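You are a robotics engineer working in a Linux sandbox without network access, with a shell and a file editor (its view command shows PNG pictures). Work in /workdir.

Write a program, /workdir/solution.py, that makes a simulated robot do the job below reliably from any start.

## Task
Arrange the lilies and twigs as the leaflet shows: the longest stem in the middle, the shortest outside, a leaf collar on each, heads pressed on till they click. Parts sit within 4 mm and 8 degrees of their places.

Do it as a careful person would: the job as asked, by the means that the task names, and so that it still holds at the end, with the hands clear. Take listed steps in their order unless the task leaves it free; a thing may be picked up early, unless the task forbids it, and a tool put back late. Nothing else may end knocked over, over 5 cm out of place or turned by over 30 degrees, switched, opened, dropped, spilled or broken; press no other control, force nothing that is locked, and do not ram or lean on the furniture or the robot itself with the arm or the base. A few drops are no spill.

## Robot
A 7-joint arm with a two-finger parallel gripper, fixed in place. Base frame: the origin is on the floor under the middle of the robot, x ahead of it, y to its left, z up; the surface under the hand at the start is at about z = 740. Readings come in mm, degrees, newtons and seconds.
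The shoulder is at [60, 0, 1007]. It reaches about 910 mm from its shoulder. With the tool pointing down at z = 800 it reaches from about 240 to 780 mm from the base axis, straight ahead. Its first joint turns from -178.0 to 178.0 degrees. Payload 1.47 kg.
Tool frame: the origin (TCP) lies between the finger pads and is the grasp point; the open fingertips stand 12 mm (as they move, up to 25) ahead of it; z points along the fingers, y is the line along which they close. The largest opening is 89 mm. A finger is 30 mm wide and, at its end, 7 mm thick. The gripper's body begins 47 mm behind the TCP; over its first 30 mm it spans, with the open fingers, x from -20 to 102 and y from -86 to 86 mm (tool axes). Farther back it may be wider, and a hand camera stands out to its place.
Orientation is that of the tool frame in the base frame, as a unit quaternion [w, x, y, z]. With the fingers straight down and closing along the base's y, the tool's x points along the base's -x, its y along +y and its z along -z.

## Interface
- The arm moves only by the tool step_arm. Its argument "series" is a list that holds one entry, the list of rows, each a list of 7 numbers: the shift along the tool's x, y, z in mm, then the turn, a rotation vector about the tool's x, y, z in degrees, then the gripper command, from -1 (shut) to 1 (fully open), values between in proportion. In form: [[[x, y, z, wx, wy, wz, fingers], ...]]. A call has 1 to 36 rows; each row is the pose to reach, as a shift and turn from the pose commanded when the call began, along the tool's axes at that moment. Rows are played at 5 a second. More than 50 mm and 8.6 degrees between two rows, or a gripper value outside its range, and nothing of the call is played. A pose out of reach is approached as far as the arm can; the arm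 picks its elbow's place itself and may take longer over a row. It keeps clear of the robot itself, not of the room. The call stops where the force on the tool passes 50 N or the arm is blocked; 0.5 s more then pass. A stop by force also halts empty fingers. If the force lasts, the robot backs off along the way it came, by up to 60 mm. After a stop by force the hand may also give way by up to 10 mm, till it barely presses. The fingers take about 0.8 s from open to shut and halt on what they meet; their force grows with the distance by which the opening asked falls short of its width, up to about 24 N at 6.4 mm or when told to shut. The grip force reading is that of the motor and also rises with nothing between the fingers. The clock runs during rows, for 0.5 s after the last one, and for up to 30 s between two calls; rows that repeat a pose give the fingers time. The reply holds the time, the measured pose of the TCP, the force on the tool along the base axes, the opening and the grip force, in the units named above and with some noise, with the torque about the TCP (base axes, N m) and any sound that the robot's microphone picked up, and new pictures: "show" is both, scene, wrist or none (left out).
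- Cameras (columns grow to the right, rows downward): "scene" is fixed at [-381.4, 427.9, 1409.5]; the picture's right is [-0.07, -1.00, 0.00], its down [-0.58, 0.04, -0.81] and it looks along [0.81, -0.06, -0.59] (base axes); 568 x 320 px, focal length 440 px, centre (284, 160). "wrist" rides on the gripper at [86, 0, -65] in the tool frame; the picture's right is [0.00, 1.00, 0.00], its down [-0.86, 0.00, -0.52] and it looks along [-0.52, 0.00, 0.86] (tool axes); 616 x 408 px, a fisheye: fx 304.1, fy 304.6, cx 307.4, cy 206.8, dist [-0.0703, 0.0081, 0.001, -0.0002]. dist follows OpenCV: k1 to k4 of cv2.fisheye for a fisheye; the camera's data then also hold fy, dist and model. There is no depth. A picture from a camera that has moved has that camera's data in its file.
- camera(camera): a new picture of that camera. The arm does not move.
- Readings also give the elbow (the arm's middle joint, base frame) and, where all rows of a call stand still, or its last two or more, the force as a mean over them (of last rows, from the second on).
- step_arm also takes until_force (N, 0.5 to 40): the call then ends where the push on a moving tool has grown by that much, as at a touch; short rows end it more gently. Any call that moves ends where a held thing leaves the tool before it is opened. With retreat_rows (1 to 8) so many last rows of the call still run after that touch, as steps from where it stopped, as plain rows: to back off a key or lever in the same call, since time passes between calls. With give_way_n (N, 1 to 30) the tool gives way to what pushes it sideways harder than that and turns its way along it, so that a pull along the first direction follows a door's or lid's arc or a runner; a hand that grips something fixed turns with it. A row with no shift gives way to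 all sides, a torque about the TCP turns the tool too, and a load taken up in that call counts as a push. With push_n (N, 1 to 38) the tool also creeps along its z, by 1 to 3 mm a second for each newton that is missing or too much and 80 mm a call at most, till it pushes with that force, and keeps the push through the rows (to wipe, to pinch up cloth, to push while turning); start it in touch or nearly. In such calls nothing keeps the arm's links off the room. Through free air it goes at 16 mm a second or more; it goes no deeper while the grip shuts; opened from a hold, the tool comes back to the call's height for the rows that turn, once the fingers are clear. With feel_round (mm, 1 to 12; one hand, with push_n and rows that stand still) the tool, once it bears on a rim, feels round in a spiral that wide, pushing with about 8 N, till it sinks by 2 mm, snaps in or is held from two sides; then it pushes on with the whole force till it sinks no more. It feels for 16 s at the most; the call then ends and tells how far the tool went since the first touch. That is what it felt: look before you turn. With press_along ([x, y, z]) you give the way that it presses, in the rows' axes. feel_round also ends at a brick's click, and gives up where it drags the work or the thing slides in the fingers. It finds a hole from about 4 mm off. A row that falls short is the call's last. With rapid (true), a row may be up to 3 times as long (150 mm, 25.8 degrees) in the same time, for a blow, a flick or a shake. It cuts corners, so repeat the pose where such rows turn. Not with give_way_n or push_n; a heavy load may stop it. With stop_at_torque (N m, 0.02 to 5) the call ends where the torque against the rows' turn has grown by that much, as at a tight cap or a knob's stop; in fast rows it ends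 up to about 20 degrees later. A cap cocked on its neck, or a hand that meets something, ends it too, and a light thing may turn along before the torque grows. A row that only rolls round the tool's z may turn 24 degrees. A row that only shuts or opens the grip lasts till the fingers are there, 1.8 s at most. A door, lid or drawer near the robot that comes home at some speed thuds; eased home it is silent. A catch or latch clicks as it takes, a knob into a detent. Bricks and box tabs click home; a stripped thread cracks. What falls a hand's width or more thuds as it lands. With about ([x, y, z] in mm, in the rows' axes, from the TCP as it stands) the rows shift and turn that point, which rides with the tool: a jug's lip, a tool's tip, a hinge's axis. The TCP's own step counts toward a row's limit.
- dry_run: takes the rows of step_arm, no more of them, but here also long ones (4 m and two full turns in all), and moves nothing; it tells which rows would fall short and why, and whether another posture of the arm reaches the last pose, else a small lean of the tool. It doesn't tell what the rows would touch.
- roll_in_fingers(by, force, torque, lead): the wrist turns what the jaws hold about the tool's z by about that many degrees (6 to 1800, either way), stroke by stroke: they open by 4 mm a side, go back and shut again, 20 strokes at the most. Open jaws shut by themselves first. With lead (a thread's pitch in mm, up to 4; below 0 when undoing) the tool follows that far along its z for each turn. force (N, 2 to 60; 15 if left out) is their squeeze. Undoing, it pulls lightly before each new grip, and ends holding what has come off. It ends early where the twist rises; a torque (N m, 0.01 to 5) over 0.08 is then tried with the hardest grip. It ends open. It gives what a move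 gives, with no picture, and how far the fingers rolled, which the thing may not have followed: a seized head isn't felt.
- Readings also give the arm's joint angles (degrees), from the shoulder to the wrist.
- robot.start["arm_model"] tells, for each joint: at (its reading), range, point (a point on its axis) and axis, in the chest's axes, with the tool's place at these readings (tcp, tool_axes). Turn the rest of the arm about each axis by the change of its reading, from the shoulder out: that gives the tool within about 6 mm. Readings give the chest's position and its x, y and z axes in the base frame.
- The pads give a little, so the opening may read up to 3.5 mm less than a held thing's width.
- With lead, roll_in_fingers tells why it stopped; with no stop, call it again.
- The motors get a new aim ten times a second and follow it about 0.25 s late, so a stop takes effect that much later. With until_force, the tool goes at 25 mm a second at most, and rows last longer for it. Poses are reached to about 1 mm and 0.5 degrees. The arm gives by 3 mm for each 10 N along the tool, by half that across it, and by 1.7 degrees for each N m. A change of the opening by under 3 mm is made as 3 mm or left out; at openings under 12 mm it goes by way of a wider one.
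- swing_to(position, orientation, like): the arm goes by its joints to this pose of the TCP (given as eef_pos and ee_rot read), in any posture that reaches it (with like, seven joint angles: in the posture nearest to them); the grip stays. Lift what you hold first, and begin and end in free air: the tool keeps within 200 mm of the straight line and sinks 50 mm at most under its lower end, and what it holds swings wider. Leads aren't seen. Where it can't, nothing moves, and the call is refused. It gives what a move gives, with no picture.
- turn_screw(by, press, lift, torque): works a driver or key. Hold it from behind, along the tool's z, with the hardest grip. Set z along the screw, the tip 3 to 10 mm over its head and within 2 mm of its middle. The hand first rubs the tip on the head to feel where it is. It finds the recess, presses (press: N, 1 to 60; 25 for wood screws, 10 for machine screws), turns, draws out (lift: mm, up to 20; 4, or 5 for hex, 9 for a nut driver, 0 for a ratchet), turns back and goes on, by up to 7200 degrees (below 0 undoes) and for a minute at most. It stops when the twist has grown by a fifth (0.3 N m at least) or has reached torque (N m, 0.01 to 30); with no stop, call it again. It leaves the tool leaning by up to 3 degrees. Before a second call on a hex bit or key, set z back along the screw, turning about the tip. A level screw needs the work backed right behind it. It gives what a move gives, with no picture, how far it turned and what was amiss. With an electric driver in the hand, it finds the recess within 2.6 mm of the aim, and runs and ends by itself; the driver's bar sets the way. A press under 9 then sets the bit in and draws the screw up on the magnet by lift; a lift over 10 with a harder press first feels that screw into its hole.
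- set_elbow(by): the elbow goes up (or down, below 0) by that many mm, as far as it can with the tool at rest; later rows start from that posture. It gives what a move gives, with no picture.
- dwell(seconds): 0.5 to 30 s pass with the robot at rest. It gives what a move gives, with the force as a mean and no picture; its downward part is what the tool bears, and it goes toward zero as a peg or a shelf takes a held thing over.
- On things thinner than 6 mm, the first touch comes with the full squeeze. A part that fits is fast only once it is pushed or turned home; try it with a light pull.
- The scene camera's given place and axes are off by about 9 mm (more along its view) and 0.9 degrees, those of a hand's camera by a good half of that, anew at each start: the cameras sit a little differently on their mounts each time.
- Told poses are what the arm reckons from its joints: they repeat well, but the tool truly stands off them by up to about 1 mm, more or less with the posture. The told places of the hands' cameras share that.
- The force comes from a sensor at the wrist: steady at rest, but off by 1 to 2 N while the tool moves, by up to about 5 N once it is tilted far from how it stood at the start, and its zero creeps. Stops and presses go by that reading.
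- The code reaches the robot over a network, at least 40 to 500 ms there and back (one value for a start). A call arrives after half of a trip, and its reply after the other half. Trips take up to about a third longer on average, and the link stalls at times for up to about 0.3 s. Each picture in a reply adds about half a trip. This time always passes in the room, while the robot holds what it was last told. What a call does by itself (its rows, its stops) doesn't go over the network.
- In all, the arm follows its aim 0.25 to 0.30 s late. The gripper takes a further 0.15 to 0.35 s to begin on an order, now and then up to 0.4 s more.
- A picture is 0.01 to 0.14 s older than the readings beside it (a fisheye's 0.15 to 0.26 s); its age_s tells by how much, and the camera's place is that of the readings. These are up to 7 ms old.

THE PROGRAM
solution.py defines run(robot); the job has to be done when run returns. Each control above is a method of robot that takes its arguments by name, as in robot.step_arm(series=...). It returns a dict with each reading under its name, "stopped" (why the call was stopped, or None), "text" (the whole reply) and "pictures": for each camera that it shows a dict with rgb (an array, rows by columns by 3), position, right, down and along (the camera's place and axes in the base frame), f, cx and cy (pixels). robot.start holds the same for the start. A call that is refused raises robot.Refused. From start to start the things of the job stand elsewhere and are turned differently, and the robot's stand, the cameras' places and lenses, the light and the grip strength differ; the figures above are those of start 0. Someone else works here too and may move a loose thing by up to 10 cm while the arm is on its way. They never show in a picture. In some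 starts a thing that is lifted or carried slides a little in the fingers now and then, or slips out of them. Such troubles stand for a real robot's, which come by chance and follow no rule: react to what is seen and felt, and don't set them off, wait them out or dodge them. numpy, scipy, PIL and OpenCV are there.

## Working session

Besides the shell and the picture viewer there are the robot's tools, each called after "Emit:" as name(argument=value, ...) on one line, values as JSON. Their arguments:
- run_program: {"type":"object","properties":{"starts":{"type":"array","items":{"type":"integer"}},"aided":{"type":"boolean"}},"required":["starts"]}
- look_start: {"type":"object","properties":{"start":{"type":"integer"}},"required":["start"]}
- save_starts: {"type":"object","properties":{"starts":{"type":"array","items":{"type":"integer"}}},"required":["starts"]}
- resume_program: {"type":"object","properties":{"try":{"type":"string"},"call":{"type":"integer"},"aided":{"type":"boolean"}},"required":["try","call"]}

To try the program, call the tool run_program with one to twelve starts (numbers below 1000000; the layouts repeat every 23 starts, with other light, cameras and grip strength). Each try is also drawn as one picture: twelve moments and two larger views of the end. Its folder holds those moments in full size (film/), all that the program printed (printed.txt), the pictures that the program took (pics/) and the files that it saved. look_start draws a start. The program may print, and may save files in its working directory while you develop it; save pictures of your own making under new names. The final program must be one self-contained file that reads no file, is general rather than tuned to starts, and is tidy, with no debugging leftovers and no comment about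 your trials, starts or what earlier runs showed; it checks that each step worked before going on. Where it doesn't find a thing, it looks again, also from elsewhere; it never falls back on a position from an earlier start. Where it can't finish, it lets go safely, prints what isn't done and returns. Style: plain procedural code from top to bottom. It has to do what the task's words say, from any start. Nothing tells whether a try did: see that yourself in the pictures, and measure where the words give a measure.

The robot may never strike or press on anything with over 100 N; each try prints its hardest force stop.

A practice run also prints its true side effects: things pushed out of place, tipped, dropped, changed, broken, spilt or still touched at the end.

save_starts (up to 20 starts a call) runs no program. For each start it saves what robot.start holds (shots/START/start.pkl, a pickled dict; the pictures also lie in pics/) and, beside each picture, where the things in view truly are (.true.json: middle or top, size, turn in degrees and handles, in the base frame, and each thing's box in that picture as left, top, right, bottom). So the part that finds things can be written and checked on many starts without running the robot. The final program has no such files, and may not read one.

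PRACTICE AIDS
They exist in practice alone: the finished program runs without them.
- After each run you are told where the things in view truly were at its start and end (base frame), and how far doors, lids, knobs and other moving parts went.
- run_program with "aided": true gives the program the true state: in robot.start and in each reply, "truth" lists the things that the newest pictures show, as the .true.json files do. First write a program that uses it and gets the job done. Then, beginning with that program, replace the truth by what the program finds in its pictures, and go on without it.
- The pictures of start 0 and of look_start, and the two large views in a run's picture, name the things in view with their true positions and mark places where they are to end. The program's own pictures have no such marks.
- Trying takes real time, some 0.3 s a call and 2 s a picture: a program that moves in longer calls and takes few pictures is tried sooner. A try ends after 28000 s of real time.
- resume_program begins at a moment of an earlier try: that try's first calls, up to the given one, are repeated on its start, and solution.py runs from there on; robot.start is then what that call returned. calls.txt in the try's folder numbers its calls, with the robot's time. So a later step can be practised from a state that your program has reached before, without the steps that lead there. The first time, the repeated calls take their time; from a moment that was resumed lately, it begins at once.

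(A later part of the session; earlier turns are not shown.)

```bash
cd /workdir && sed -n 420,470p runs/039_start199/log.txt | cut -c1-220; grep -n "placed3" runs/039_start199/log.txt | cut -c1-200; head -c 1500 runs/039_start199/replies.txt
```

```text
  fit placed0 white #610 p214 d [-0.9  0.7  1.1 -0.1 -0.6 -0.8] score 0.68 0.63 0.74 0.59 
  fit placed4 white #610 p214 d [-2.1  0.   0.7 -0.  -1.2  0.4] score 0.18 0.68 -0.26 0.24 
untwist [ -59.1  -34.7  -21.8  141.7   27.2   93.1 -120. ] [ -9.6 -20.3   3.8 129.6 -32.4 101.  132. ]
untwist [-11.8 -13.3   1.8 123.4 -34.9  98.4 129.8] [ -80.3  -27.7  -13.1  135.9   32.1   95.6 -123.6]
  fit placed4 white #631 p218 d [ 0.1 -0.5  1.   0.4  0.   0.5] score 0.46 0.66 0.76 0.74 
  fit placed1 yellow #631 p218 d [-1.6  0.6  0.1 -0.4 -0.8  0.7] score 0.75 0.59 -0.60 -2.30 
  fit placed3 yellow #631 p218 d [ -1.    0.1  -0.8   0.1  -0.9 -17.5] score 0.79 0.32 -1.61 -29.76 
  fit placed2 white #631 p218 d [ 0.2  0.5  1.7 -0.3  0.1  0.3] score 0.61 0.39 1.46 0.40 
=== step 19 [] call 631 t 1773 real 1303
nudge plan 14.7 2 0 44 300 35 180 lag 9.4 doubt 1.6 cost 53+inf
TROUBLE a leaf collar sits askew and cannot be reached 
=== step 19 [] call 632 t 1776 real 1309
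nudge plan 14.7 2 0 44 300 35 180 lag 9.4 doubt 1.6 cost 53+inf
TROUBLE a leaf collar sits askew and cannot be reached 
=== step 19 [] call 634 t 1786 real 1316
nudge plan 14.7 2 0 44 300 35 180 lag 9.4 doubt 1.6 cost 53+inf
TROUBLE a leaf collar sits askew and cannot be reached 
=== step 19 [] call 636 t 1795 real 1324
nudge plan 14.7 2 0 44 300 35 180 lag 9.4 doubt 1.6 cost 53+inf
TROUBLE a leaf collar sits askew and cannot be reached 
=== step 19 [] call 638 t 1804 real 1330
nudge plan 14.7 2 0 44 300 35 180 lag 9.4 doubt 1.6 cost 53+inf
TROUBLE a leaf collar sits askew and cannot be reached 
=== step 19 [] call 640 t 1813 real 1338
untwist [ -90.2   -8.9  -26.8   97.4   25.4  126.2 -135.6] [-18.6 -31.6  -0.5 129.5 -12.3  69.7  44.8]
  fit placed5 twig #651 p222 d [-0.1  0.1  0.  -0.   0.   0. ] score 0.62 0.94 
  fit placed6 twig #651 p222 d [ 0.3 -0.1  0.  -0.1 -0.2 -0. ] score 0.45 0.91 
  fit placed7 twig #651 p222 d [ 0.2  0.8  0.   0.2 -0.2 -0. ] score 0.50 0.72 
  fit placed8 twig #651 p222 d [ 0.2  0.2  0.   0.1 -0.   0. ] score 0.67 0.67 
  fit placed0 collar #651 p222 d [-0.5  0.4 -0.7 -0.   0.2 -0.2] score 0.91 0.23 -2.18 0.16 
  fit placed4 collar #651 p222 d [-0.1 -0.1 -0.1  0.1  0.2  0.2] score 0.85 0.10 -2.26 1.04 
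  fit placed1 collar #651 p222 d [ 0.2 -0.2 -0.9  0.1 -0.3  0.3] score 0.92 0.25 -2.01 1.13 
  fit placed3 collar #651 p222 d [-0.4  0.1 -2.8 -0.1 -0.5 -0.9] score 0.91 0.25 -1.20 -15.67 
  fit placed3 collar #660 p226 d [ 0.2  0.   2.  -0.   0.2  1.3] score 0.93 0.25 0.84 -14.35 
  fit placed2 collar #660 p226 d [-0.2 -0.1 -0.5  0.1 -0.   0.1] score 0.93 0.25 -1.31 -2.01 
  fit placed0 white #660 p226 d [-0.1  0.3  0.1 -0.  -0.   0.3] score 0.68 0.70 0.81 0.86 
  fit placed4 white #660 p226 d [-2.3  1.2 -0.3 -0.7 -1.1  1.3] score 0.19 0.36 0.76 0.74 
untwist [ -44.   -39.7  -33.3  142.7   21.7   88.9 -112.9] [ -9.4 -18.8   3.2 134.4 -32.3  95.5 135.3]
untwist [-11.5 -11.5   0.8 127.9 -35.   93.1 132.8] [ -80.2  -27.7  -13.1  135.7   32.1   95.7 -123.4]
  fit placed4 white #679 p230 d [ 0.   0.2  0.5 -0.1 -0.1  1. ] score 0.46 0.67 1.25 1.72 
  fit placed1 yellow #679 p230 d [-0.  -0.2  0.1 -0.2  0.   0. ] score 0.75 0.54 -0.54 -2.27 
  fit placed3 yellow #679 p230 d [-0.2  0.1  0.8  0.  -0.1  0.6] score 0.80 0.39 -0.85 -29.19 
  fit placed2 white #679 p230 d [-0.5 -0.2 -1.1  0.2 -0.2  0.3] score 0.68 0.54 0.40 0.71 
tries [2, 1, 1, 1, 1, 1, 1, 1, 1, 1, 1, 1, 1, 1, 1, 1, 4, 1, 2, 7]
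152:  fit placed3 medium #206 p82 d [-0.9 -0.4 -0.   1.3 -1.4 -0. ] score 0.75 0.97 
258:  fit placed3 medium #354 p132 d [ 0.1  0.9 -0.   0.9  0.1 -0. ] score 0.76 0.99 
261:  fit placed3 medium #357 p134 d [ 0.   0.4 -0.   0.3  0.1  0. ] score 0.74 0.92 
264:  fit placed3 medium #363 p136 d [-0.8  0.1  0.  -0.   0.7  0. ] score 0.94 0.13 
265:  fit placed3 collar #363 p136 d [-0.4  0.1  0.4 -0.2 -0.1 -0.2] score 0.90 0.38 0.40 -0.12 
375:  fit placed3 medium #529 p188 d [ 0.6 -0.1 -0.   0.6  0.   0. ] score 0.93 0.10 
377:  fit placed3 medium #532 p190 d [ 0.9 -1.   0.   0.3 -0.2  0. ] score 0.92 0.15 
382:  fit placed3 yellow #541 p192 d [  0.2  -0.8  -0.8   0.4   0.3 -12.4] score 0.61 0.78 -0.78 -12.29 
417:  fit placed3 collar #601 p210 d [  0.9   0.2  -1.7  -0.1   0.3 -14.8] score 0.92 0.28 -1.28 -14.90 
418:  fit placed3 collar #610 p214 d [ 0.4 -0.2  2.9  0.1  0.3  0.2] score 0.93 0.25 1.57 -14.74 
426:  fit placed3 yellow #631 p218 d [ -1.    0.1  -0.8   0.1  -0.9 -17.5] score 0.79 0.32 -1.61 -29.76 
452:  fit placed3 collar #651 p222 d [-0.4  0.1 -2.8 -0.1 -0.5 -0.9] score 0.91 0.25 -1.20 -15.67 
453:  fit placed3 collar #660 p226 d [ 0.2  0.   2.  -0.   0.2  1.3] score 0.93 0.25 0.84 -14.35 
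461:  fit placed3 yellow #679 p230 d [-0.2  0.1  0.8  0.  -0.1  0.6] score 0.80 0.39 -0.85 -29.19 
0 0.0 [155.0, -330.7, 1094.2] [0.0, 0.0, 0.0] 88.8 0.0 [-74. -26.  -0. 121.   0.  85. 106.] None []
1 1.5 [155.5, -330.4, 1130.0] [0.1, 0.0, -0.2] 88.8 0.0 [-73. -25.  -0. 114.  -0.  91. 106.] None []
2 4.4 [154.2, -331.0, 1129.7] [0.1, 0.2, -0.2] 88.8 0.0 [-81. -25.   5. 114.   2.  90. 149.] None []
3 8.9 [155.5, -330.8, 1130.2] [0.1, 0.0, -0.1] 88.8 0.1 [-65. -25.  -7. 114.  -3.  91.  64.] None []
4 14.4 [208.1, -248.7, 1114.2] [0.0, 0.0, 0.7] 88.8 0.0 [-50. -43.  -6. 130.  -4.  84.  -5.] None []
5 15.8 [207.9, -248.0, 1114.3] [0.2, -0.1, 0.1] 88.8 0.0 [-50. -43.  -6. 130.  -4.  84.  -5.] None []
6 17.5 [230.8, -228.2, 1114.8] [0.4, 0.0, -0.1] 88.8 0.0 [-52. -43.  -2. 131.   0.  85.  -8.] None []
7 18.8 [232.5, -226.6, 1115.0] [0.2, 0.1, 0.0] 88.8 0.2 [-52. -43.  -1. 131.   0.  85.  -8.] None []
8 21.2 [325.0, -77.1, 1114.8] [0.0, 0.1, 0.3] 88.8 0.0 [-15. -45.  -1. 132.  -0.  86.  -2.] None []
9 22.9 [309.9, 93.3, 1114.2] [-0.1, 0.0, 0.0] 88.8 0.0 [ 20. -47.   1. 133.   0.  86.   4.] None []
10 24.3 [310.4, 91.7, 1114.8] [0.1, 0.1, 0.1] 88.8 0.1 [ 20. -47.   1. 133.   0.  86.   3.] None []
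11 26.9 [208.6, 247.9, 1115.3] [-0.2, 0.1, 0.0] 88.8 0.1 [ 36. -45.  15. 130.  11.  86.  -3.] None []
12 28.3 [208.0, 247.0, 1114.4] [-0.2, 0.2, -0.1] 88.8 0.1 [ 36. -45.  14. 130.  11.  86.  -4.] None []
13 31.9 [491.7, 343.4, 1090.2] [-0.7, 0.6, 0.6] 88.8 0.0 [ 23.  -8.  15. 118.   1.  40.   3.] None []
14 33.3 [490.9, 343.7, 1090.2] [-0.5, 0.3, 0.6] 88.8 0.1 [ 23.  -8.  16. 118.   0.  
```

```bash
cd /workdir && cat src/p5.py
```

```text
# ---------------------------------------------------------------- moving

def tool_pose():
    w, x, y, z = S.reading["ee_rot"]
    return pose_of(S.reading["eef_pos"], Rotation.from_quat([x, y, z, w]).as_matrix())


def posture():
    return np.array(S.reading["joint angles"], float)


def note(reply):
    """Takes in the readings of a reply, and notices when the fingers have lost their part."""
    S.reading, S.gap = reply, reply["finger_gap"]
    heard = " ".join(line for line in reply["text"].splitlines() if line.startswith("heard"))
    S.clicked |= "snap" in heard or "click" in heard
    S.alarmed |= "thud" in heard
    log_reply(reply)  #D
    if S.load and (S.gap < 0.7 * S.load.grasp.width - 2.5 or "left" in (reply["stopped"] or "")):
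        kind, S.load = S.load.kind, None
        S.last_seen.append((kind, tool_pose()[:3, 3]))
        raise Trouble(f"the {NAMES[kind]} slipped out of the fingers")


def send(steps, **options):
    """Plays these steps, each a pose in the frame of the tool as it stands."""
    rows = np.column_stack([steps[:, :3, 3], rotation_vector(steps),
                            np.full(len(steps), 2 * S.order / FULL_GAP - 1)])
    note(S.robot.step_arm(series=[rows.tolist()], **options))


def play(step, pace=30, rest=0, **options):
    """Moves straight on by this step, pace mm in each row, then rests for some rows."""
    distance, angle = apart(np.eye(4), step)
    count = min(int(max(distance, 5 * angle) / pace) + 1, 36 - rest)
    send(between(np.eye(4), step, np.minimum(np.arange(1, count + rest + 1) / count, 1)), **options)


def check_arrival(goal):
    if S.reading["stopped"] or apart(tool_pose(), goal)[0] > 8:
        S.alarmed |= "force" in (S.reading["stopped"] or "")
        raise Trouble("the arm did not get where it was sent")


def go(goal, pace=30, rest=1, **options):
    """Goes straight to the goal through free air; gently where that leads close by something."""
    here = tool_pose()
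    if apart(here, goal)[0] > 3 and clearance(line(here, goal)).min() < 18:
        options.setdefault("until_force", 10)
    play(inv(here) @ goal, pace, rest, **options)
    check_arrival(goal)


def feel_toward(goal, force, pace=3):
    """Goes gently toward the goal; tells whether it got there without meeting anything."""
    play(inv(tool_pose()) @ goal, pace, until_force=force)
    return not S.reading["stopped"]


def set_fingers(gap):
    S.order = gap
    play(np.eye(4), rest=3)


def follow(poses, joints):
    """The postures that the arm takes up by itself along these poses, or None if it cannot."""
    postures = [joints]
    for pose in poses[::-5][::-1]:
        (after,), (reached,) = solve(pose[None], postures[-1], 8, margin=0)
        if not reached or np.abs(after - postures[-1]).max() > 35:
            return None
        postures.append(after)
    return np.array(postures)


def keeps_off_base(poses):
    radius = norm(poses[:, :2, 3], axis=1)
    return radius.min() > min(200, radius[0] - 4)


def straight_way(poses, joints, margin):
    """The posture at the end of a way that is free and within reach, or None."""
    free = keeps_off_base(poses) and clearance(poses).min() > margin
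    postures = follow(poses, joints) if free else None
    if postures is None:
        return None
    distance = arm_distance(postures)
    return postures[-1] if distance.min() > min(distance[0] - 3, 8) else None


def room_at(poses):
    """The margin to keep on short ways that begin or end at these poses."""
    return np.clip(clearance(np.array(poses)).min() - 1.5, 0.2, 5)


def exits_after(back, slants, pose, joints):
    """Ways out into free air that lead this far back along the tool, then up at these slants."""
    margin, corner, ways = room_at([pose]), pose @ shift(z=-back), []
    first = min(clearance(pose[None])[0] - 1.5, margin)
    start = straight_way(line(pose, corner), joints, first)
    for slant in slants if start is not None else ():
        here, reached = corner, start
        for rise in (0, 40, 90, 150, 220, 300):
            end, room = pose_of(rise * (UP + slant)) @ corner, margin if back + rise > 50 else first
            reached = straight_way(line(here, end), reached, room)
            if reached is None:
                break
            if (rise or not slant.any()) and clearance(end[None])[0] > 20:
                length = back + rise * (1 + norm(slant))
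                ways.append((length, [corner] * bool(back) + [end], reached))
            here = end
    return ways


def exits(pose, joints):
    """Ways from a pose out into free air: their lengths, corners and last postures."""
    angle = bearing(-pose[:3, 3]) + np.arange(0, 360, 45)
    slants = np.vstack([np.zeros(3), 0.7 * vectors(cos(angle), sin(angle), 0)])
    return ([way for back in (0, 50) for way in exits_after(back, slants[:2], pose, joints)]
            or [way for back in (0, 50, 110) for way in exits_after(back, slants, pose, joints)])


def ready_fingers(gap):
    """Sets the empty fingers to this opening, after going where they have room for that."""
    def has_room(pose):
        return min(clearance(pose[None], trial)[0] for trial in np.linspace(S.gap, gap, 5)) > 5

    if not has_room(tool_pose()):
        ways = [way for way in exits(tool_pose(), posture()) if has_room(way[1][-1])]
        go_by(min(ways, key=lambda way: way[0], default=(0, []))[1])
    before = S.order
    set_fingers(gap)
    if S.gap > gap + 4:
        set_fingers(before)
        raise Trouble("there was something between the fingers")


def swing_is_free(start, end, arm_margin):
    joints = np.linspace(start, end, int(np.abs(end - start).max() / 2.5) + 2)
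    for samples in (joints[::6], joints):
        tools = forward(samples)[0]
        if (not keeps_off_base(tools) or clearance(tools).min() < 15
                or arm_distance(samples).min() < arm_margin):
            return False
    return True


def arc_between(start, end):
    """The way of the tool when the joints turn evenly between two postures."""
    return forward(np.linspace(start, end, int(2 * np.abs(end - start).max()) + 2))[0]


def swing(arc):
    """Leads the tool along an arc."""
    distance, angle = apart(arc[:-1], arc[1:])
    rows = np.cumsum(np.maximum(distance / 32, angle / 5.5)).astype(int)
    arc = arc[1:][np.diff(rows, append=-1) != 0]
    for piece in np.array_split(arc, len(arc) // 25 + 1):
        send(inv(tool_pose()) @ piece)
        check_arrival(piece[-1])


def go_by(corners):
    for pose in corners:
        if apart(tool_pose(), pose)[0] > 2:
            go(pose, rest=0)


def arm_room(joints, way):
    """The least distance of the arm from everything, along a way that begins in this posture."""
    postures = follow(way, joints)
    return -np.inf if postures is None else arm_distance(postures).min()


def will_do(joints, planned, onward):
    """Whether a posture leaves the arm about as much room on the way onward as the planned one."""
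    return arm_room(joints, onward) >= min(arm_room(planned, onward) - 4, 12)


def swing_by_joints(end):
    """Turns the joints evenly to this posture, in stages; tells whether the robot would.

    High over the table, a stage that the robot refuses is left out."""
    stages = np.linspace(posture(), end, int(np.abs(end - posture()).max() / 40) + 2)[1:]
    tools = forward(stages)[0]
    log('untwist', posture(), end)  #D
    for stage, tool in zip(stages, tools):
        x, y, z, w = Rotation.from_matrix(tool[:3, :3]).as_quat().tolist()
        try:
            note(S.robot.swing_to(position=tool[:3, 3].tolist(), orientation=[w, x, y, z],
                                  like=stage.tolist()))
            check_arrival(tool)
        except S.robot.Refused:
            log('  refused', posture(), stage, __import__('sys').exc_info()[1])  #D
            if min(tool_pose()[2, 3], *tools[:, 2, 3]) < S.table + 330:
                break
    return apart(tool_pose(), tools[-1])[0] < 8


def free_swing(ways_in):
    """The shortest pair of a way out from here and one of the ways in that a free swing joins,
    and the margin that the arm keeps in it; or None."""
    ways_out = exits(tool_pose(), posture())
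    if not ways_out:
        return None
    margin = min(15, arm_distance(np.array([way[2] for way in ways_out])).max() - 3)
    pairs = sorted(product(ways_out, ways_in), key=lambda pair: pair[0][0] + pair[1][0])
    return next(((*pair, margin) for pair in pairs[:150]
                 if swing_is_free(pair[0][2], pair[1][2], margin)), None)


def route(goal, joints, onward):
    """Rises as little as is needed, swings over and comes down at the goal, if there is a way.

    Where the arm would not by itself take up a posture fit for the way onward, it is led to one.
    As it picks its own posture in rising, the swing is checked again before it begins."""
    ways_in = exits(goal, joints)
    for _ in range(3):
        found = free_swing(ways_in)
        if found is None:
            break
        (_, out, start), (_, back, end), margin = found
        go_by(out)
        arc, corners = arc_between(start, end), [*back[::-1], goal]
        postures = follow(np.vstack([arc[::4], *map(line, corners, corners[1:])]), posture())
        if (postures is not None and (np.abs(postures[:, [0, 2]]) < [104, 80]).all()
                and arm_distance(postures).min() >= min(margin, 5)
                and np.diff(strain(np.array([joints, postures[-1]]))) < 18
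                and will_do(postures[-1], joints, onward)):
            swing(arc)
        elif not swing_is_free(posture(), end, margin - 3):
            log('swing not free', start, posture())  #D
            continue
        elif not swing_by_joints(end):
            break
        go_by(corners[1:])
        return True
    return False


def travel(goal, joints, then=None):
    """Brings the tool to the goal in about this posture, clear of all that is known, and so that
    it can then go straight on to another pose; if need be by way of a pose high over the table."""
    here, onward = tool_pose(), line(goal, goal if then is None else then)
    distance, angle = apart(here, goal)
    if distance < 150 and angle < 45:
        there, margin = distance + angle < 2, room_at([here, goal])
        end = posture() if there else straight_way(line(here, goal), posture(), margin)
        if end is not None and will_do(end, joints, onward):
            return None if there else go(goal, rest=0)
    if route(goal, joints, onward):
        return None
    hubs = np.array([[joints[0], -14, joints[2], 87, 0, 106, joints[6]],
                     [bearing(goal[:3, 3]), -14, 0, 87, 0, 106, 0],
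                     [bearing(here[:3, 3]), -14, 0, 87, 0, 106, 0]])
    hubs[:, [0, 2]] = np.clip(hubs[:, [0, 2]], [-75, -30], [75, 30])
    for hub, pose in zip(hubs, forward(hubs)[0]) if exits(goal, joints) else ():
        log('hub', hub)  #D
        if route(pose, hub, pose[None]) and route(goal, joints, onward):
            return None
    S.setbacks += [goal, goal]
    raise Trouble("there is no free way to the next place")


def setback_cost(poses):
    """The cost of these poses of the tool for having led to trouble since the last success."""
    return sum(30 * ((distance < 40) & (angle < 25))
               for distance, angle in (apart(failed, poses) for failed in S.setbacks))


def check_arm_room(goal):
    if arm_room(posture(), line(tool_pose(), goal)) < -2:
        raise Trouble("the arm has no room to go on")


def back_away():
    """Draws the hand back from whatever it is near."""
    here = tool_pose()
    ends = [here @ shift(z=-45), shift(z=45) @ here, shift(z=30) @ here @ shift(z=-30)]
    room = [clearance(line(here, end)[1:]).clip(None, 8).mean() for end in ends]
    feel_toward(ends[np.argmax(room)], 10, 5)


# ---------------------------------------------------------------- looking

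def picture_at(pose):
    go(pose, rest=2, show="wrist")
    return S.reading["pictures"]["wrist"]


def look(pose):
    view = hand_view(picture_at(pose), S.gap)
    log_view(view)  #D
    return view


def look_twice(pose, base=32):
    """Two views from round a pose, well apart across the line of sight if there is room."""
    margin, sight, views = room_at([pose]), (pose @ S.camera)[:3, 2], []
    for x, y, back, rise in ((0, 1, 0, 0), (0, -1, 0, 0), (0, 1, 0, 1), (0, -1, 0, 1), (0, 1, 1, 0),
                             (0, -1, 1, 0), (0, 0, 0, 0), (-1, 0, 1, 0), (1, 0, 0, 0), (0, 0, 2, 0),
                             (0, 1, 0, 2), (0, -1, 0, 2), (0, 0, 0, 2), (0, 0, 0, 3), (0, 0, 3, 0)):
        trial = shift(z=30 * rise) @ pose @ shift(base * x, base * y, -30 * back)
        if views and norm(np.cross(trial[:3, 3] - views[0].tool[:3, 3], sight)) < 0.8 * base:
            continue
        ways = [line(tool_pose(), trial), np.vstack([line(tool_pose(), pose), line(pose, trial)])]
        for k, way in enumerate(ways):
            if straight_way(np.vstack([way, line(trial, pose)]), posture(), margin) is not None:
                if k:
                    go(pose, rest=0)
                views.append(look(trial))
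                break
        if len(views) == 2:
            return views
    return (views or [look(pose)]) + [look(pose)]


def facing(point, heading, tilt, distance):
    """The tool's poses from which the camera has the point in the middle of its picture."""
    sight = S.camera[:3, 3] + np.multiply.outer(distance, S.camera[:3, 2])
    return pose_of(point) @ hand_axes(heading, tilt) @ pose_of(-sight)


def visit(poses, costs):
    """Travels to the best of these poses that is free and within reach; None if there is none."""
    free = np.nonzero((clearance(poses) > 25) & (reach_left(poses) > 0)
                      & (norm(poses[:, :2, 3], axis=1) > 240))[0]
    free = free[np.argsort(costs[free])[:40]]
    if not len(free):
        return None
    joints, effort = best_postures(poses[free, None])
    for k in np.argsort(effort + costs[free])[:2]:
        if np.isfinite(effort[k]):
            try:
                travel(poses[free[k]], joints[k])
                return poses[free[k]]
            except Trouble:
                if S.reading["stopped"]:
                    raise
    return None


def without_load(views):
    """The views with the part in the fingers marked as unknown."""
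    if not S.load:
        return views
    pieces = pieces_of(S.load.kind, S.load.in_hand)
    return [blank_out(view, [apply(view.tool, piece) for piece, _ in pieces]) for view in views]


def look_around(point, distance, headings=(0,), tilt=20):
    """Pairs of views of a place, from about this far and from about these sides."""
    swerve, lean, farther = combinations([0, -25, 25, -50, 50], [0, -18, 18, 36], [0, 60, 130, 220])
    views = []
    for heading in headings:
        poses = facing(point, bearing(point) + heading + swerve, tilt + lean, distance + farther)
        pose = visit(poses, 0.4 * np.abs(swerve) + 0.6 * np.abs(lean) + 0.3 * farther)
        if pose is not None:
            views += look_twice(pose, distance / 5)
    return without_load(views)


def ring_pictures(offset):
    """Pictures looking down from two arcs over the table."""
    pictures = []
    for radius, pitch, inset, order in ((400, 34, 20, 1), (640, 24, 130, -1)):
        angles = np.arange(-120, 121, 5.0)
        angles = angles[depth_in(S.outline, radius * vectors(cos(angles), sin(angles), 0)) > inset]
        if not len(angles):
            continue
        angles = np.linspace(angles[0], angles[-1], int(np.ceil(np.ptp(angles) / pitch)) + 1)
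        for angle in angles[::order] + offset * pitch:
            tilt = np.array([31, 20, 8, 42, 20])
            axes = hand_axes(angle, tilt) @ shift(*-S.camera[:3, 3])
            eyes = turn(z=angle) @ shift(radius - np.array([0, 0, 0, 0, 60]), 0, S.table + 450)
            pose = visit(pose_of(eyes[:, :3, 3]) @ axes, np.abs(tilt - 31.0) + [0, 0, 0, 0, 30])
            if pose is not None:
                pictures.append(picture_at(pose))
    return pictures


def survey_views(pictures):
    """Views of these pictures, with the camera's tint and the table's outline judged from them."""
    S.cast = colour_cast(pictures)
    views = [hand_view(picture, S.gap) for picture in pictures]
    S.outline = find_table(views)
    return views


def find_fixtures(views):
    for name in FOOTPRINTS:
        pose = find_fixture(name, views, (500, 0), 800)
        if pose is not None:
            S.fixtures[name] = pose


def first_survey():
    """Learns the hand's camera, the table, the fixtures and the parts."""
    top = shift(z=max(0, S.table + 390 - tool_pose()[2, 3])) @ tool_pose()
    pictures = [picture_at(top @ turn(z=angle)) for angle in (0, 45, -45)]
    survey_views(pictures)
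    for offset in (0, 0.4, -0.3):
        pictures += ring_pictures(offset)
        S.mount = calibrate(pictures)
        find_fixtures(survey_views(pictures))
        if len(S.fixtures) == len(FOOTPRINTS):
            break
    else:
        unseen = " and the ".join(set(FOOTPRINTS) - set(S.fixtures))
        raise Trouble(f"the {unseen} cannot be found")
    centre = S.fixtures["stand"][:3, 3]
    for heading, tilt in ((-70, 10), (0, 15), (70, 10)):
        swerve, distance = combinations([0, -20, 20], [390, 450, 520])
        pose = visit(facing(centre, bearing(centre) + heading + swerve, tilt, distance),
                     np.abs(swerve) + 0.2 * distance)
        if pose is not None:
            pictures.append(picture_at(pose))
    S.mount = calibrate(pictures)
    views = survey_views(pictures)
    find_fixtures(views)
    find_parts(views, np.array([450, 0, 0]), 950)
    S.floor = S.table
    standing = [part.pose for part in S.parts
                if part.score > 0.5 and shape_at(part.kind, part.pose) is not SHAPES[part.kind]]
    S.holes = inv(S.fixtures["rack"]) @ np.reshape(standing, (-1, 4, 4))
    log_world()  #D


def shows(views, point):
    """The views that have the point near, in the picture and not behind a fixture."""
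    return [view for view in best_views(views, point, len(views))
            if norm(eye_of(view)[:3, 3] - point) < 520
            and solid_distance(np.linspace(point + 10 * UP, eye_of(view)[:3, 3], 40)).min() > 0]


def is_gone(part, views):
    """Whether the views show plainly that the part is not where it was."""
    pose = place_of(part)
    shape = shape_at(part.kind, pose)
    views = shows(views, middle_of(part))[:4]
    if len(views) < 2 or max(match(shape, pose, [view])[0] for view in views) > 0.3:
        return False
    views = without(views, all_but(part))
    return match(shape, pose, views)[1] > 0.45 and refit(part.kind, pose, views, 2, 4)[1] < 0.27


def check_fixtures(views):
    """Finds again any fixture that the views show to have been moved."""
    for name in ("stand", "rack", "board"):
        before = S.fixtures[name]
        near = shows(views, point_of(before, z=HEIGHTS[name]))
        score, seen = match(SHAPES[name], before, near)
        if seen < 0.4 or score > 0.22:
            continue
        log('fixture doubt', name, score, seen)  #D
        around = look_around(before[:3, 3], 430, (0, 50))
        needed = max(0.2, match(SHAPES[name], before, around)[0] + 0.1)
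        after = find_fixture(name, around, before[:3, 3], 150, needed)
        if after is not None and apart(before, after)[0] > 4:
            carry([part for part in S.parts if part.step is None
                   and over_fixture(name, middle_of(part)[None])[0]], after @ inv(before))
            S.fixtures[name] = after
            raise Trouble(f"the {name} has been moved")


def review(views, centre, radius=170):
    """Brings what is known of the loose parts round a place up to date."""
    for part in [part for part in S.parts if part.step is None]:
        distance = norm((middle_of(part) - centre)[:2])
        if distance < radius and is_gone(part, views):
            log('gone', part.kind, middle_of(part))  #D
            lose(part)
    if any(map(missing, NAMES)):
        find_parts(views, centre, radius + 40)


def search_last_seen():
    """Looks for the parts that were lost, round the places where that happened."""
    while S.last_seen:
        kind, (x, y, _) = S.last_seen.pop()
        point = np.array([x, y, S.table + 20])
        for distance, headings, radius in ((330, (0,), 200), (420, (-55, 55), 330)):
            if missing(kind):
                review(look_around(point, distance, headings), point, radius)


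def search_table(kind):
    """Looks all over the table for a part of this kind, again and again from other places."""
    for offset in (0.2, -0.2, 0.4, 0, -0.4, 0.3, -0.1):
        views = [hand_view(picture, S.gap) for picture in ring_pictures(offset)]
        review(views, np.array([450, 0, 0]), 950)
        if loose_parts(kind):
            return
    S.not_found.add(kind)
    raise Trouble(f"no {NAMES[kind]} is to be seen")
```

```bash
cd /workdir && cat src/p1.py src/p3.py
```

```text
"""Arranges silk lilies and willow twigs in their stand, in the order of the leaflet.

Lengths are in mm and angles in degrees. A pose is a 4 x 4 matrix, in the base frame unless
said otherwise. A part's origin is the middle of its foot and its z runs along its axis.
"""
from contextlib import suppress
from functools import cache
from itertools import product

import cv2
import numpy as np
from numpy.linalg import inv, norm
from scipy.optimize import least_squares
from scipy.signal import find_peaks
from scipy.spatial import cKDTree
from scipy.spatial.transform import Rotation


class Record:
    """A bundle of named values."""

    def __init__(self, **values):
        vars(self).update(values)


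def changed(record, **values):
    return Record(**{**vars(record), **values})


class Trouble(Exception):
    """A step did not work out and has to be begun again from a fresh look."""


S = Record()    # what is known of the robot and the table; filled in by run()


# ---------------------------------------------------------------- geometry

UP = np.array([0.0, 0.0, 1.0])


def unit(v):
    return v / (norm(v, axis=-1, keepdims=True) + 1e-9)


def vectors(x, y, z):
    return np.stack(np.broadcast_arrays(x, y, z), -1).astype(float)


def pose_of(position, axes=np.eye(3)):
    position, axes = np.asarray(position, float), np.asarray(axes, float)
    pose = np.zeros(np.broadcast_shapes(position.shape[:-1], axes.shape[:-2]) + (4, 4))
    pose[..., :3, :3], pose[..., :3, 3], pose[..., 3, 3] = axes, position, 1
    return pose


def shift(x=0, y=0, z=0):
    return pose_of(vectors(x, y, z))


def turn(x=0, y=0, z=0):
    """The rotation by this rotation vector."""
    vector = vectors(x, y, z)
    axes = Rotation.from_rotvec(vector.reshape(-1, 3), degrees=True).as_matrix()
    return pose_of(np.zeros(3), axes.reshape(vector.shape[:-1] + (3, 3)))


def hand_axes(heading, tilt):
    """The tool pointing down, its camera toward the heading, its fingers tilted that way."""
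    return turn(z=heading) @ turn(y=np.negative(tilt)) @ turn(x=180)


def rotation_vector(pose):
    return Rotation.from_matrix(pose[..., :3, :3]).as_rotvec(degrees=True)


def apply(pose, points):
    """Points (n, 3) carried by one pose or by a stack of poses."""
    return np.asarray(points) @ np.swapaxes(pose[..., :3, :3], -1, -2) + pose[..., None, :3, 3]


def point_of(pose, x=0, y=0, z=0):
    return pose[..., :3, :3] @ np.array([x, y, z], float) + pose[..., :3, 3]


def between(a, b, shares):
    """Poses on the straight way from a to b."""
    way = inv(a) @ b
    shares = np.asarray(shares, float)[:, None]
    return a @ pose_of(shares * way[:3, 3]) @ turn(*(shares * rotation_vector(way)).T)


def apart(a, b):
    """The distance and the angle between two poses."""
    way = inv(a) @ b
    return norm(way[..., :3, 3], axis=-1), norm(rotation_vector(way), axis=-1)


def angle_between(a, b):
    return np.degrees(np.arctan2(norm(np.cross(a, b)), a @ b))


def bearing(v):
    return np.degrees(np.arctan2(v[..., 1], v[..., 0]))


def cos(angle):
    return np.cos(np.radians(angle))


def sin(angle):
    return np.sin(np.radians(angle))


def combinations(*values):
    """Every combination of the values, as one flat array for each argument."""
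    return [a.ravel() for a in np.meshgrid(*values, indexing="ij")]


def ramp(value, zero, one):
    return np.clip((value - zero) / (one - zero), 0, 1)


# ---------------------------------------------------------------- the parts and the fixtures

TABLE, GREEN, PLANT, WHITE, YELLOW, BRASS, WOOD, BARK, THING, LIGHT = range(10)    # colour classes

STEM_LENGTH = {"long": 150, "medium": 125, "short": 100}
TWIG_LENGTH = 209.5
BUD_HEIGHTS = np.array([71, 91, 107, 122, 140, 156, 172, 190, 206])
BUD_ANGLES = 137.5 * np.arange(9)
SOCKET_DEPTH, RACK_DEPTH = 27.5, 30
COLLAR_DROP = 52      # a collar rests this far under the top of its stem
HEAD_DEPTH = 12.5     # a head has clicked when the stem is this deep in it
HEAD_HEIGHT = 61.5

# The sockets in the stand's frame: x and y of the mouth, then the lean toward x and toward y.
SOCKET_TABLE = [(-132, -22.3, -10, 0), (-66, -22.3, -5, 0), (0, -22.3, 0, 0), (66, -22.3, 5, 0),
                (132, -22.3, 10, 0), (-103, 30.3, -7, 7), (-35, 30.3, -3, 7), (35, 30.3, 3, 7),
                (103, 30.3, 7, 7)]
SOCKETS = [shift(x, y, 65.5) @ turn(-back, side) @ shift(z=-SOCKET_DEPTH)
           for x, y, side, back in SOCKET_TABLE]

# The fixtures' footprints (x and y from, x and y to), their heights, and the pegs of the board.
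FOOTPRINTS = {"board": (-120, -140, 120, 140), "rack": (-82, -132, 82, 132),
              "stand": (-165, -52, 165, 52), "leaflet": (-210, 0, 210, 195)}
HEIGHTS = {"board": 12, "rack": 36, "stand": 36, "leaflet": 265}
PEGS = np.array([(x, y, 18) for x, ys in ((70, (-115, -57.5, 0, 57.5, 115)), (-10, (-95, 0, 95)),
                                          (-95, (-47.5, 47.5))) for y in ys])

# The leaflet's steps: which part goes to which socket, and how it is turned there.
STEPS = [("twig", 5, 0), ("twig", 6, 0), ("twig", 7, 0), ("twig", 8, 0),
         ("long", 2, 0), ("medium", 1, 0), ("medium", 3, 0), ("short", 0, 0), ("short", 4, 0),
         ("collar", 0, 55), ("collar", 4, 125), ("collar", 1, 115), ("collar", 3, 65),
         ("collar", 2, 80),
         ("white", 0, 0), ("white", 4, 0), ("yellow", 1, 0), ("yellow", 3, 0), ("white", 2, 0)]
RODS, HEADS = ("twig", *STEM_LENGTH), ("white", "yellow")
SORTS = {"twig": "twig", **dict.fromkeys(STEM_LENGTH, "stem"), "collar": "collar",
         **dict.fromkeys(HEADS, "head")}
NAMES = {"twig": "twig", **{kind: f"{kind} stem" for kind in STEM_LENGTH}, "collar": "leaf collar",
         **{kind: f"{kind} head" for kind in HEADS}}

# A shape is made of:
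#   tubes: bodies of revolution (pose, h0, r0, h1, r1, colour, ends that show against others),
#   rims:  fixed edge points (points, outward directions, colour),
#   balls: spheres (x, y, z, radius) that fill it,
#   patches: convex pieces (corners, colour), for telling what hides what.


def balls_along(profile, pitch=5):
    heights, radii = np.transpose(profile)
    h = np.linspace(heights[0], heights[-1], int(np.ptp(heights) / pitch) + 2)
    return np.column_stack([0 * h, 0 * h, h, np.interp(h, heights, radii)])


def blade(profile, angles):
    """The edges, their outward directions, the ribs and the strips of leaves round the axis.

    The profile lists radius, height and half width from the root to the tip."""
    r, h, w = np.transpose(profile)
    tip = unit(vectors(r[-1] - r[-2], 0, h[-1] - h[-2]))
    edge = np.vstack([vectors(r, w, h)[:-1], vectors(r, -w, h)[:-1], [[r[-1], 0, h[-1]]]])
    out = np.vstack([[[0, 1, 0]] * (len(r) - 1), [[0, -1, 0]] * (len(r) - 1), [tip]])
    spins = turn(z=angles)
    left, right = vectors(r, w, h), vectors(r, -w, h)
    strips = np.stack([left[:-1], right[:-1], left[1:], right[1:]], 1)
    return *[apply(spins, p).reshape(-1, 3) for p in (edge, out, vectors(r, 0, h)[:-1])], [
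        apply(spin, strip) for spin in spins for strip in strips]


def patches_of(tubes, strips, colour):
    angle = np.arange(0, 360, 30)
    ring = vectors(cos(angle), sin(angle), 0)
    return [(np.vstack([r0 * ring + h0 * UP, r1 * ring + h1 * UP]), shade)
            for _, h0, r0, h1, r1, shade, _ in tubes] + [(strip, colour) for strip in strips]


def stem_shape(length):
    bead = length - 53
    return Record(tubes=[(np.eye(4), 0, 3, length, 3, GREEN, (0, 1)),
                         (np.eye(4), bead - 2.8, 5.3, bead - 1.2, 5.3, GREEN, (0, 1))], rims=[],
                  balls=np.vstack([balls_along([(3, 3), (length - 2, 3)]), [0, 0, bead - 2, 5.5]]),
                  middle=length / 2, band=2)


def twig_shape():
    buds = vectors(4.8 * cos(BUD_ANGLES), 4.8 * sin(BUD_ANGLES), BUD_HEIGHTS)
    return Record(tubes=[(np.eye(4), 0, 3, TWIG_LENGTH, 2.2, BARK, (0, 1))], rims=[], buds=buds,
                  balls=np.vstack([balls_along([(3, 3), (TWIG_LENGTH - 1, 2.3)]),
                                   np.column_stack([buds, np.full(9, 3.2)])]),
                  middle=TWIG_LENGTH / 2, band=2)


def collar_shape():
    leaf = [(12, 13.7, 5.2), (17, 20, 7.1), (22, 24, 7.3), (27, 27, 6.7), (32, 28.4, 5.3),
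            (37, 28.8, 3.2), (41.4, 28.2, 0)]
    edge, out, rib, strips = blade(leaf, [0, 180])
    tubes, fill = [(np.eye(4), 0, 7, 15, 7, GREEN, (0, 1))], np.vstack([edge * [1, 0.7, 1], rib])
    return Record(tubes=tubes, rims=[(edge, out, GREEN)], patches=patches_of(tubes, strips, GREEN),
                  balls=np.vstack([balls_along([(6, 7), (9, 7)]),
                                   np.column_stack([fill, np.full(len(fill), 2)])]),
                  middle=12, band=2)


def head_shape(colour):
    petal = [(17, 51, 7.8), (19, 56, 8), (22.5, 60, 5.8), (27.4, 61.3, 0)]
    edge, out, rib, strips = blade(petal, np.arange(0, 360, 60))
    tubes = [(np.eye(4), 0, 6.75, 18, 6.75, GREEN, (0,)),
             (np.eye(4), 18, 7.4, 30.6, 13.4, PLANT, ()),
             (np.eye(4), 30.6, 13.4, 50, 17.9, colour, ())]
    fill = np.vstack([edge, rib])
    return Record(tubes=tubes, rims=[(edge, out, colour)],
                  patches=patches_of(tubes, strips, colour),
                  balls=np.vstack([balls_along([(5, 6.75), (17, 6.75), (31, 12.5), (46, 16.5)]),
                                   np.column_stack([fill, np.full(len(fill), 1.5)])]),
                  middle=30, band=2)


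def block_shape(length, width, height, colour, corner=0):
    """A block on the table, known by its upright sides."""
    x, y = np.linspace(-1, 1, 14) * (length / 2 - corner - 4), np.linspace(-1, 1, 10) * (
        width / 2 - corner - 4)
    edge = np.vstack([vectors(x, width / 2, 0), vectors(x, -width / 2, 0),
                      vectors(length / 2, y, 0), vectors(-length / 2, y, 0)])
    out = np.repeat([[0, 1, 0], [0, -1, 0], [1, 0, 0], [-1, 0, 0]], [14, 14, 10, 10], axis=0)
    return Record(tubes=[], rims=[], sides=(edge, out, colour),
                  size=np.array([length, width, height]), middle=0, band=7)


def sockets_shape(sockets):
    """Brass tubes, each with a bright lip round a dark hole."""
    angle = np.arange(0, 360, 30 if len(sockets) > 1 else 20)
    ring = vectors(cos(angle), sin(angle), 0)
    lip, out = np.vstack([7 * ring, 4 * ring]) + SOCKET_DEPTH * UP, np.vstack([ring, -ring])
    return Record(tubes=[(socket, 8, 6.3, 23, 6.3, BRASS, ()) for socket in sockets],
                  rims=[(apply(socket, lip), out, LIGHT) for socket in sockets], middle=0, band=1.4)


def stand_shape():
    shape = block_shape(330, 105, 35, WOOD, corner=25)
    shape.tubes = [(socket, 8, 6.3, 25, 6.3, BRASS, ()) for socket in SOCKETS]
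    return shape


def leaflet_shape():
    """The leaflet's origin is the middle of its front edge; its face leans back along y."""
    x, rise = np.linspace(-200, 200, 20), np.linspace(10, 250, 12)
    edge = np.vstack([vectors(x, 0, 1), vectors(210, 0.6 * rise, rise),
                      vectors(-210, 0.6 * rise, rise)])
    out = np.repeat([[0, -1, 0], [1, 0, 0], [-1, 0, 0]], [20, 12, 12], axis=0)
    return Record(tubes=[], rims=[(edge, out, THING)], middle=0, band=8)


SHAPES = {"twig": twig_shape(), "collar": collar_shape(), "white": head_shape(WHITE),
          "yellow": head_shape(YELLOW), "stand": stand_shape(), "leaflet": leaflet_shape(),
          "sockets": sockets_shape(SOCKETS), "socket": sockets_shape([np.eye(4)]),
          "buds": changed(twig_shape(), tubes=[]),
          "board": block_shape(240, 280, 12, WOOD), "rack": block_shape(165, 265, 36, WOOD),
          **{name: stem_shape(length) for name, length in STEM_LENGTH.items()}}


@cache
def sunk_shape(kind):
    """What shows of a rod whose foot is in the rack or in a socket."""
    shape, (frame, _, *rest, _) = SHAPES[kind], SHAPES[kind].tubes[0]
    return changed(shape, tubes=[(frame, RACK_DEPTH + 3, *rest, (1,)), *shape.tubes[1:]])


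def shape_at(kind, pose):
    return sunk_shape(kind) if kind in RODS and pose[2, 2] > 0.9 else SHAPES[kind]


# ---------------------------------------------------------------- the hand and what is in its way

FULL_GAP = 88.8
CAMERA_BOXES = 3


def fingertip(gap):
    """How far the fingertips stand ahead of the TCP at this opening."""
    return np.interp(gap, [0, 20, 40, 56, 70, 80, 88.8], [24.4, 24.1, 22.5, 20.3, 17.3, 14.3, 11])


def hand_boxes(gap):
    """The low and high corners of boxes that fill the hand; the camera's boxes come last."""
    tip, side = fingertip(gap), gap / 2
    finger = [(-15, side, tip - 15, 15, side + 6.5, tip),
              (-15, side, tip - 37, 15, side + 11.5, tip - 15),
              (-15, side + 2, tip - 52, 15, side + 20, tip - 36),
              (-16, 8, -47, 16, min(side + 34, 70), tip - 48),
              (-16, 8, -80, 16, min(side + 48, 86), -40)]
    boxes = finger + [(x0, -y1, z0, x1, -y0, z1) for x0, y0, z0, x1, y1, z1 in finger]
    boxes += [(-21, -50, -75, 21, 50, -47), (-26, -51, -172, 26, 49, -70),
              (-38, -30, -150, 38, 30, -95), (-55, -17, -118, -20, 17, -80),
              (76, -13, -88, 103, 13, -58), (55, -10, -112, 98, 10, -80),
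              (26, -8, -128, 68, 8, -98)]
    boxes = np.array(boxes, np.float32)
    return boxes[:, :3], boxes[:, 3:]


def box_points(low, high):
    """The corners of a box and the middles of its edges and faces."""
    return vectors(*combinations(*np.linspace(low, high, 3).T))


def moved_balls(pose, balls, grow=0.0):
    return np.column_stack([apply(pose, balls[:, :3]), balls[:, 3] + grow])


@cache
def fixture_balls(name):
    """Spheres along a fixture's upper edges and in its pegs or sockets."""
    x0, y0, x1, y1 = FOOTPRINTS[name]
    top = HEIGHTS[name] - 2
    corners = vectors([x0, x1, x1, x0, x0], [y0, y0, y1, y1, y0], top)
    if name == "leaflet":
        corners = vectors([x0, x0, x1, x1], [0, 0.6 * top, 0.6 * top, 0], [0, top, top, 0])
    edges = np.vstack([np.linspace(a, b, int(norm(b - a) / 10))
                       for a, b in zip(corners, corners[1:])])
    balls = [np.column_stack([edges, np.full(len(edges), 2)])]
    if name == "board":
        balls.append(np.column_stack([PEGS, np.full(len(PEGS), 4.5)]))
    if name == "stand":
        balls += [moved_balls(socket, balls_along([(8, 8.5), (21, 8.5)])) for socket in SOCKETS]
    return np.vstack(balls)


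def obstacles(target=None):
    """Spheres for all that stands on the table, with a margin round all but the target."""
    balls = [moved_balls(pose, fixture_balls(name)) for name, pose in S.fixtures.items()]
    balls += [moved_balls(place_of(part), SHAPES[part.kind].balls, 1.5)
              for part in S.parts if part is not target]
    return np.vstack([np.zeros((0, 4))] + balls)


def solid_distance(points):
    """About how far the points are from the table, the fixtures' bodies and the walls."""
    distance = np.minimum(points[..., 2] - S.floor, depth_in(S.outline, points, walls_only=True))
    for name, pose in S.fixtures.items():
        x, y, z = np.moveaxis(apply(inv(pose).astype(points.dtype), points), -1, 0)
        x0, y0, x1, y1 = FOOTPRINTS[name]
        front = (0.6 * z - y) / 1.17 - 5 if name == "leaflet" else y0 - y
        beside = np.maximum(np.maximum(x0 - x, x - x1), np.maximum(front, y - y1)) - 1.5
        distance = np.minimum(distance, np.maximum(beside, z - HEIGHTS[name]))
    return distance


def ball_distance(poses, gap, balls):
    """For each pose of the tool, how far the hand is from the nearest of the spheres."""
    centres = apply(poses, [[30, 0, -62]])[:, 0]
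    balls = balls[cKDTree(centres).query(balls[:, :3])[0] < 200]
    local = apply(inv(poses).astype(np.float32), balls[:, :3].astype(np.float32))
    low, high = hand_boxes(gap)
    pose, ball = np.nonzero((np.abs(local - [30, 0, -62]) < [125, 135, 140]).all(-1))
    outside = np.abs(local[pose, ball][:, None] - (low + high) / 2) - (high - low) / 2
    distance = np.full(len(poses), 45.0)
    np.minimum.at(distance, pose, norm(np.maximum(outside, 0), axis=-1).min(1) - balls[ball, 3])
    return distance


def spheres_distance(centres, radii, balls):
    """For each set of spheres (m, n, 3), how far it is from the solids and from other spheres."""
    distance = solid_distance(centres) - radii
    if len(balls):
        reach, nearest = cKDTree(balls[:, :3]).query(centres)
        distance = np.minimum(distance, reach - balls[nearest, 3] - radii)
    return distance.min(-1)


def hand_distance(poses, gap):
    """For each pose of the tool, how far the hand is from the solids."""
    points = np.vstack([box_points(*box) for box in zip(*hand_boxes(gap))]).astype(np.float32)
    return solid_distance(apply(poses.astype(np.float32), points)).min(-1)


def load_distance(poses, load, balls):
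    """For each pose of the tool, how far the part in it is from everything else."""
    held = moved_balls(load.in_hand, SHAPES[load.kind].balls)
    return spheres_distance(apply(poses, held[:, :3]), held[:, 3], balls)


def clearance(poses, gap=None):
    """For each pose of the tool, how far the hand and what it holds are from everything else."""
    balls, gap = obstacles(), S.gap if gap is None else gap
    distance = np.minimum(ball_distance(poses, gap, balls), hand_distance(poses, gap))
    return np.minimum(distance, load_distance(poses, S.load, balls)) if S.load else distance


def line(a, b, pitch=8):
    """Poses close together on the straight way from a to b."""
    distance, angle = apart(a, b)
    return between(a, b, np.linspace(0, 1, int((distance + 3 * angle) / pitch) + 2))


# ---------------------------------------------------------------- the arm's postures

def arm_model(start):
    model = start["arm_model"]
    chest = pose_of(start["chest position"], np.transpose(start["chest axes"]))
    axes = unit(np.array(model["axis"]) @ chest[:3, :3].T)
    tool = chest @ pose_of(model["tcp"], np.transpose(model["tool_axes"]))
    tool[:3, :3] = Rotation.from_matrix(tool[:3, :3]).as_matrix()
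    return Record(at=np.array(model["at"]), limits=np.transpose(model["range"]), axes=axes,
                  points=apply(chest, model["point"]), tool=tool,
                  crosses=np.cross(np.eye(3), axes[:, None]))


def forward(joints):
    """For postures (n, 7): the tool's poses, and a point on each joint's axis and its direction."""
    angles, crosses = (joints - S.arm.at)[..., None, None], S.arm.crosses
    spins = np.eye(3) + sin(angles) * crosses + (1 - cos(angles)) * (crosses @ crosses)
    spin, offset, points, axes = np.eye(3)[None], np.zeros((len(joints), 3)), [], []
    for k, point in enumerate(S.arm.points):
        points.append(spin @ point + offset)
        spin = spin @ spins[:, k]
        axes.append(spin @ S.arm.axes[k])
        offset = points[-1] - spin @ point
    return pose_of(offset, spin) @ S.arm.tool, np.stack(points, 1), np.stack(axes, 1)


def reach_left(poses):
    """How much farther from the shoulder the wrist could go, at these poses of the tool."""
    shoulder, elbow, wrist = S.arm.points[[1, 3, 5]]
    x, y, z = apply(inv(poses), [shoulder])[:, 0].T
    wx, wy, wz = apply(inv(S.arm.tool), [wrist])[0]
    span = norm(elbow - shoulder) + norm(wrist - elbow)
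    return span - 3 - np.hypot(np.hypot(x, y) - np.hypot(wx, wy), z - wz)


def solve(poses, joints, rounds, margin=7):
    """The postures near the given ones that reach the poses, and whether each does."""
    low, high = S.arm.limits + [[margin], [-margin]]
    joints = np.broadcast_to(joints, (len(poses), 7))
    for _ in range(rounds):
        tools, points, axes = forward(joints)
        error = np.hstack([poses[:, :3, 3] - tools[:, :3, 3], 200 * np.radians(
            rotation_vector(poses[:, :3, :3] @ tools[:, :3, :3].transpose(0, 2, 1)))])
        effect = np.concatenate([np.cross(axes, tools[:, None, :3, 3] - points), 200 * axes], 2)
        for _ in range(2):
            change = (effect @ np.linalg.solve(effect.transpose(0, 2, 1) @ effect + 100 * np.eye(6),
                                               error[..., None]))[..., 0]
            stuck = ((joints <= low) & (change < 0)) | ((joints >= high) & (change > 0))
            effect = effect * ~stuck[..., None]
        change = np.degrees(change)
        change *= np.minimum(1, 25 / (np.abs(change).max(1, keepdims=True) + 1e-9))
        joints = np.clip(joints + change, low, high)
    return joints, norm(error, axis=1) < 0.5


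def arm_distance(joints):
    """For each posture, how far the arm's links are from everything on the table.

    The forearm ends in a plate that holds the wrist from one side."""
    tools, points, axes = forward(joints)
    flange, back, plate = points[:, 6], tools[:, :3, 2], points[:, 5] - 45 * axes[:, 5]
    links = [(flange - 25 * back, flange - 97 * back, 3), (flange - 97 * back, points[:, 5], 3),
             (points[:, 5], points[:, 3], 9), (plate, plate - 120 * axes[:, 4], 4)]
    centres = np.concatenate([np.linspace(*link, axis=1) for link in links], 1)
    return spheres_distance(centres, np.repeat([46, 52, 55, 50], [3, 3, 9, 4]), obstacles())


def strain(joints):
    """How awkward postures are: twisted, stretched, folded back or near a joint's limit."""
    margin = np.minimum(joints - S.arm.limits[0], S.arm.limits[1] - joints)
    easy = np.clip(joints, [-97, -38, -180, 50, -110, -15, -180],
                   [97, 180, 180, 135, 110, 180, 180])
    return (np.abs(joints) @ [0, 0, 0.2, 0, 0.1, 0, 0.03] + 2.5 * np.maximum(0, 28 - margin).sum(1)
            + np.abs(joints - easy) @ [1, 2, 0, 1.5, 1, 1.5, 0])


def best_postures(stops):
    """For each series of poses (m, k, 4, 4): a posture at its first pose from which the others are
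    reached in turn, and its cost; the cost is infinite where there is none."""
    twist, wrist = combinations([0, -45, 45], np.arange(4))
    seeds = np.zeros((len(stops), len(twist), 7)) + [0, 10, 0, 85, 0, 0, 0]
    seeds[..., 0] = bearing(stops[:, :1, :3, 3].reshape(-1, 1, 3) - S.arm.points[0]) - 0.5 * twist
    seeds[..., 2] = twist
    seeds[..., 4:6] = np.array([(0, 75), (80, 70), (-80, 70), (0, -10)])[wrist]
    seeds, stops = seeds.reshape(-1, 7), np.repeat(stops, len(twist), 0)
    seeds[:, 6] = bearing((inv(forward(seeds)[0]) @ stops[:, 0])[:, :3, 0])
    first, reached = solve(stops[:, 0], seeds, 25)
    cost, joints = np.where(reached, 0.0, np.inf), first.copy()
    for k in range(stops.shape[1]):
        live = np.isfinite(cost)
        if live.any():
            after, reached = solve(stops[live, k], joints[live], 8)
            room = arm_distance(after)
            fine = reached & (np.abs(after - joints[live]).max(1) < 45) & (room > 3)
            effort = strain(after) + np.maximum(0, 25 - room)
            cost[live] = np.maximum(cost[live], np.where(fine, effort, np.inf))
            joints[live] = after
    best = cost.reshape(-1, len(twist)).argmin(1) + np.arange(0, len(cost), len(twist))
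    return first[best], cost[best]
```

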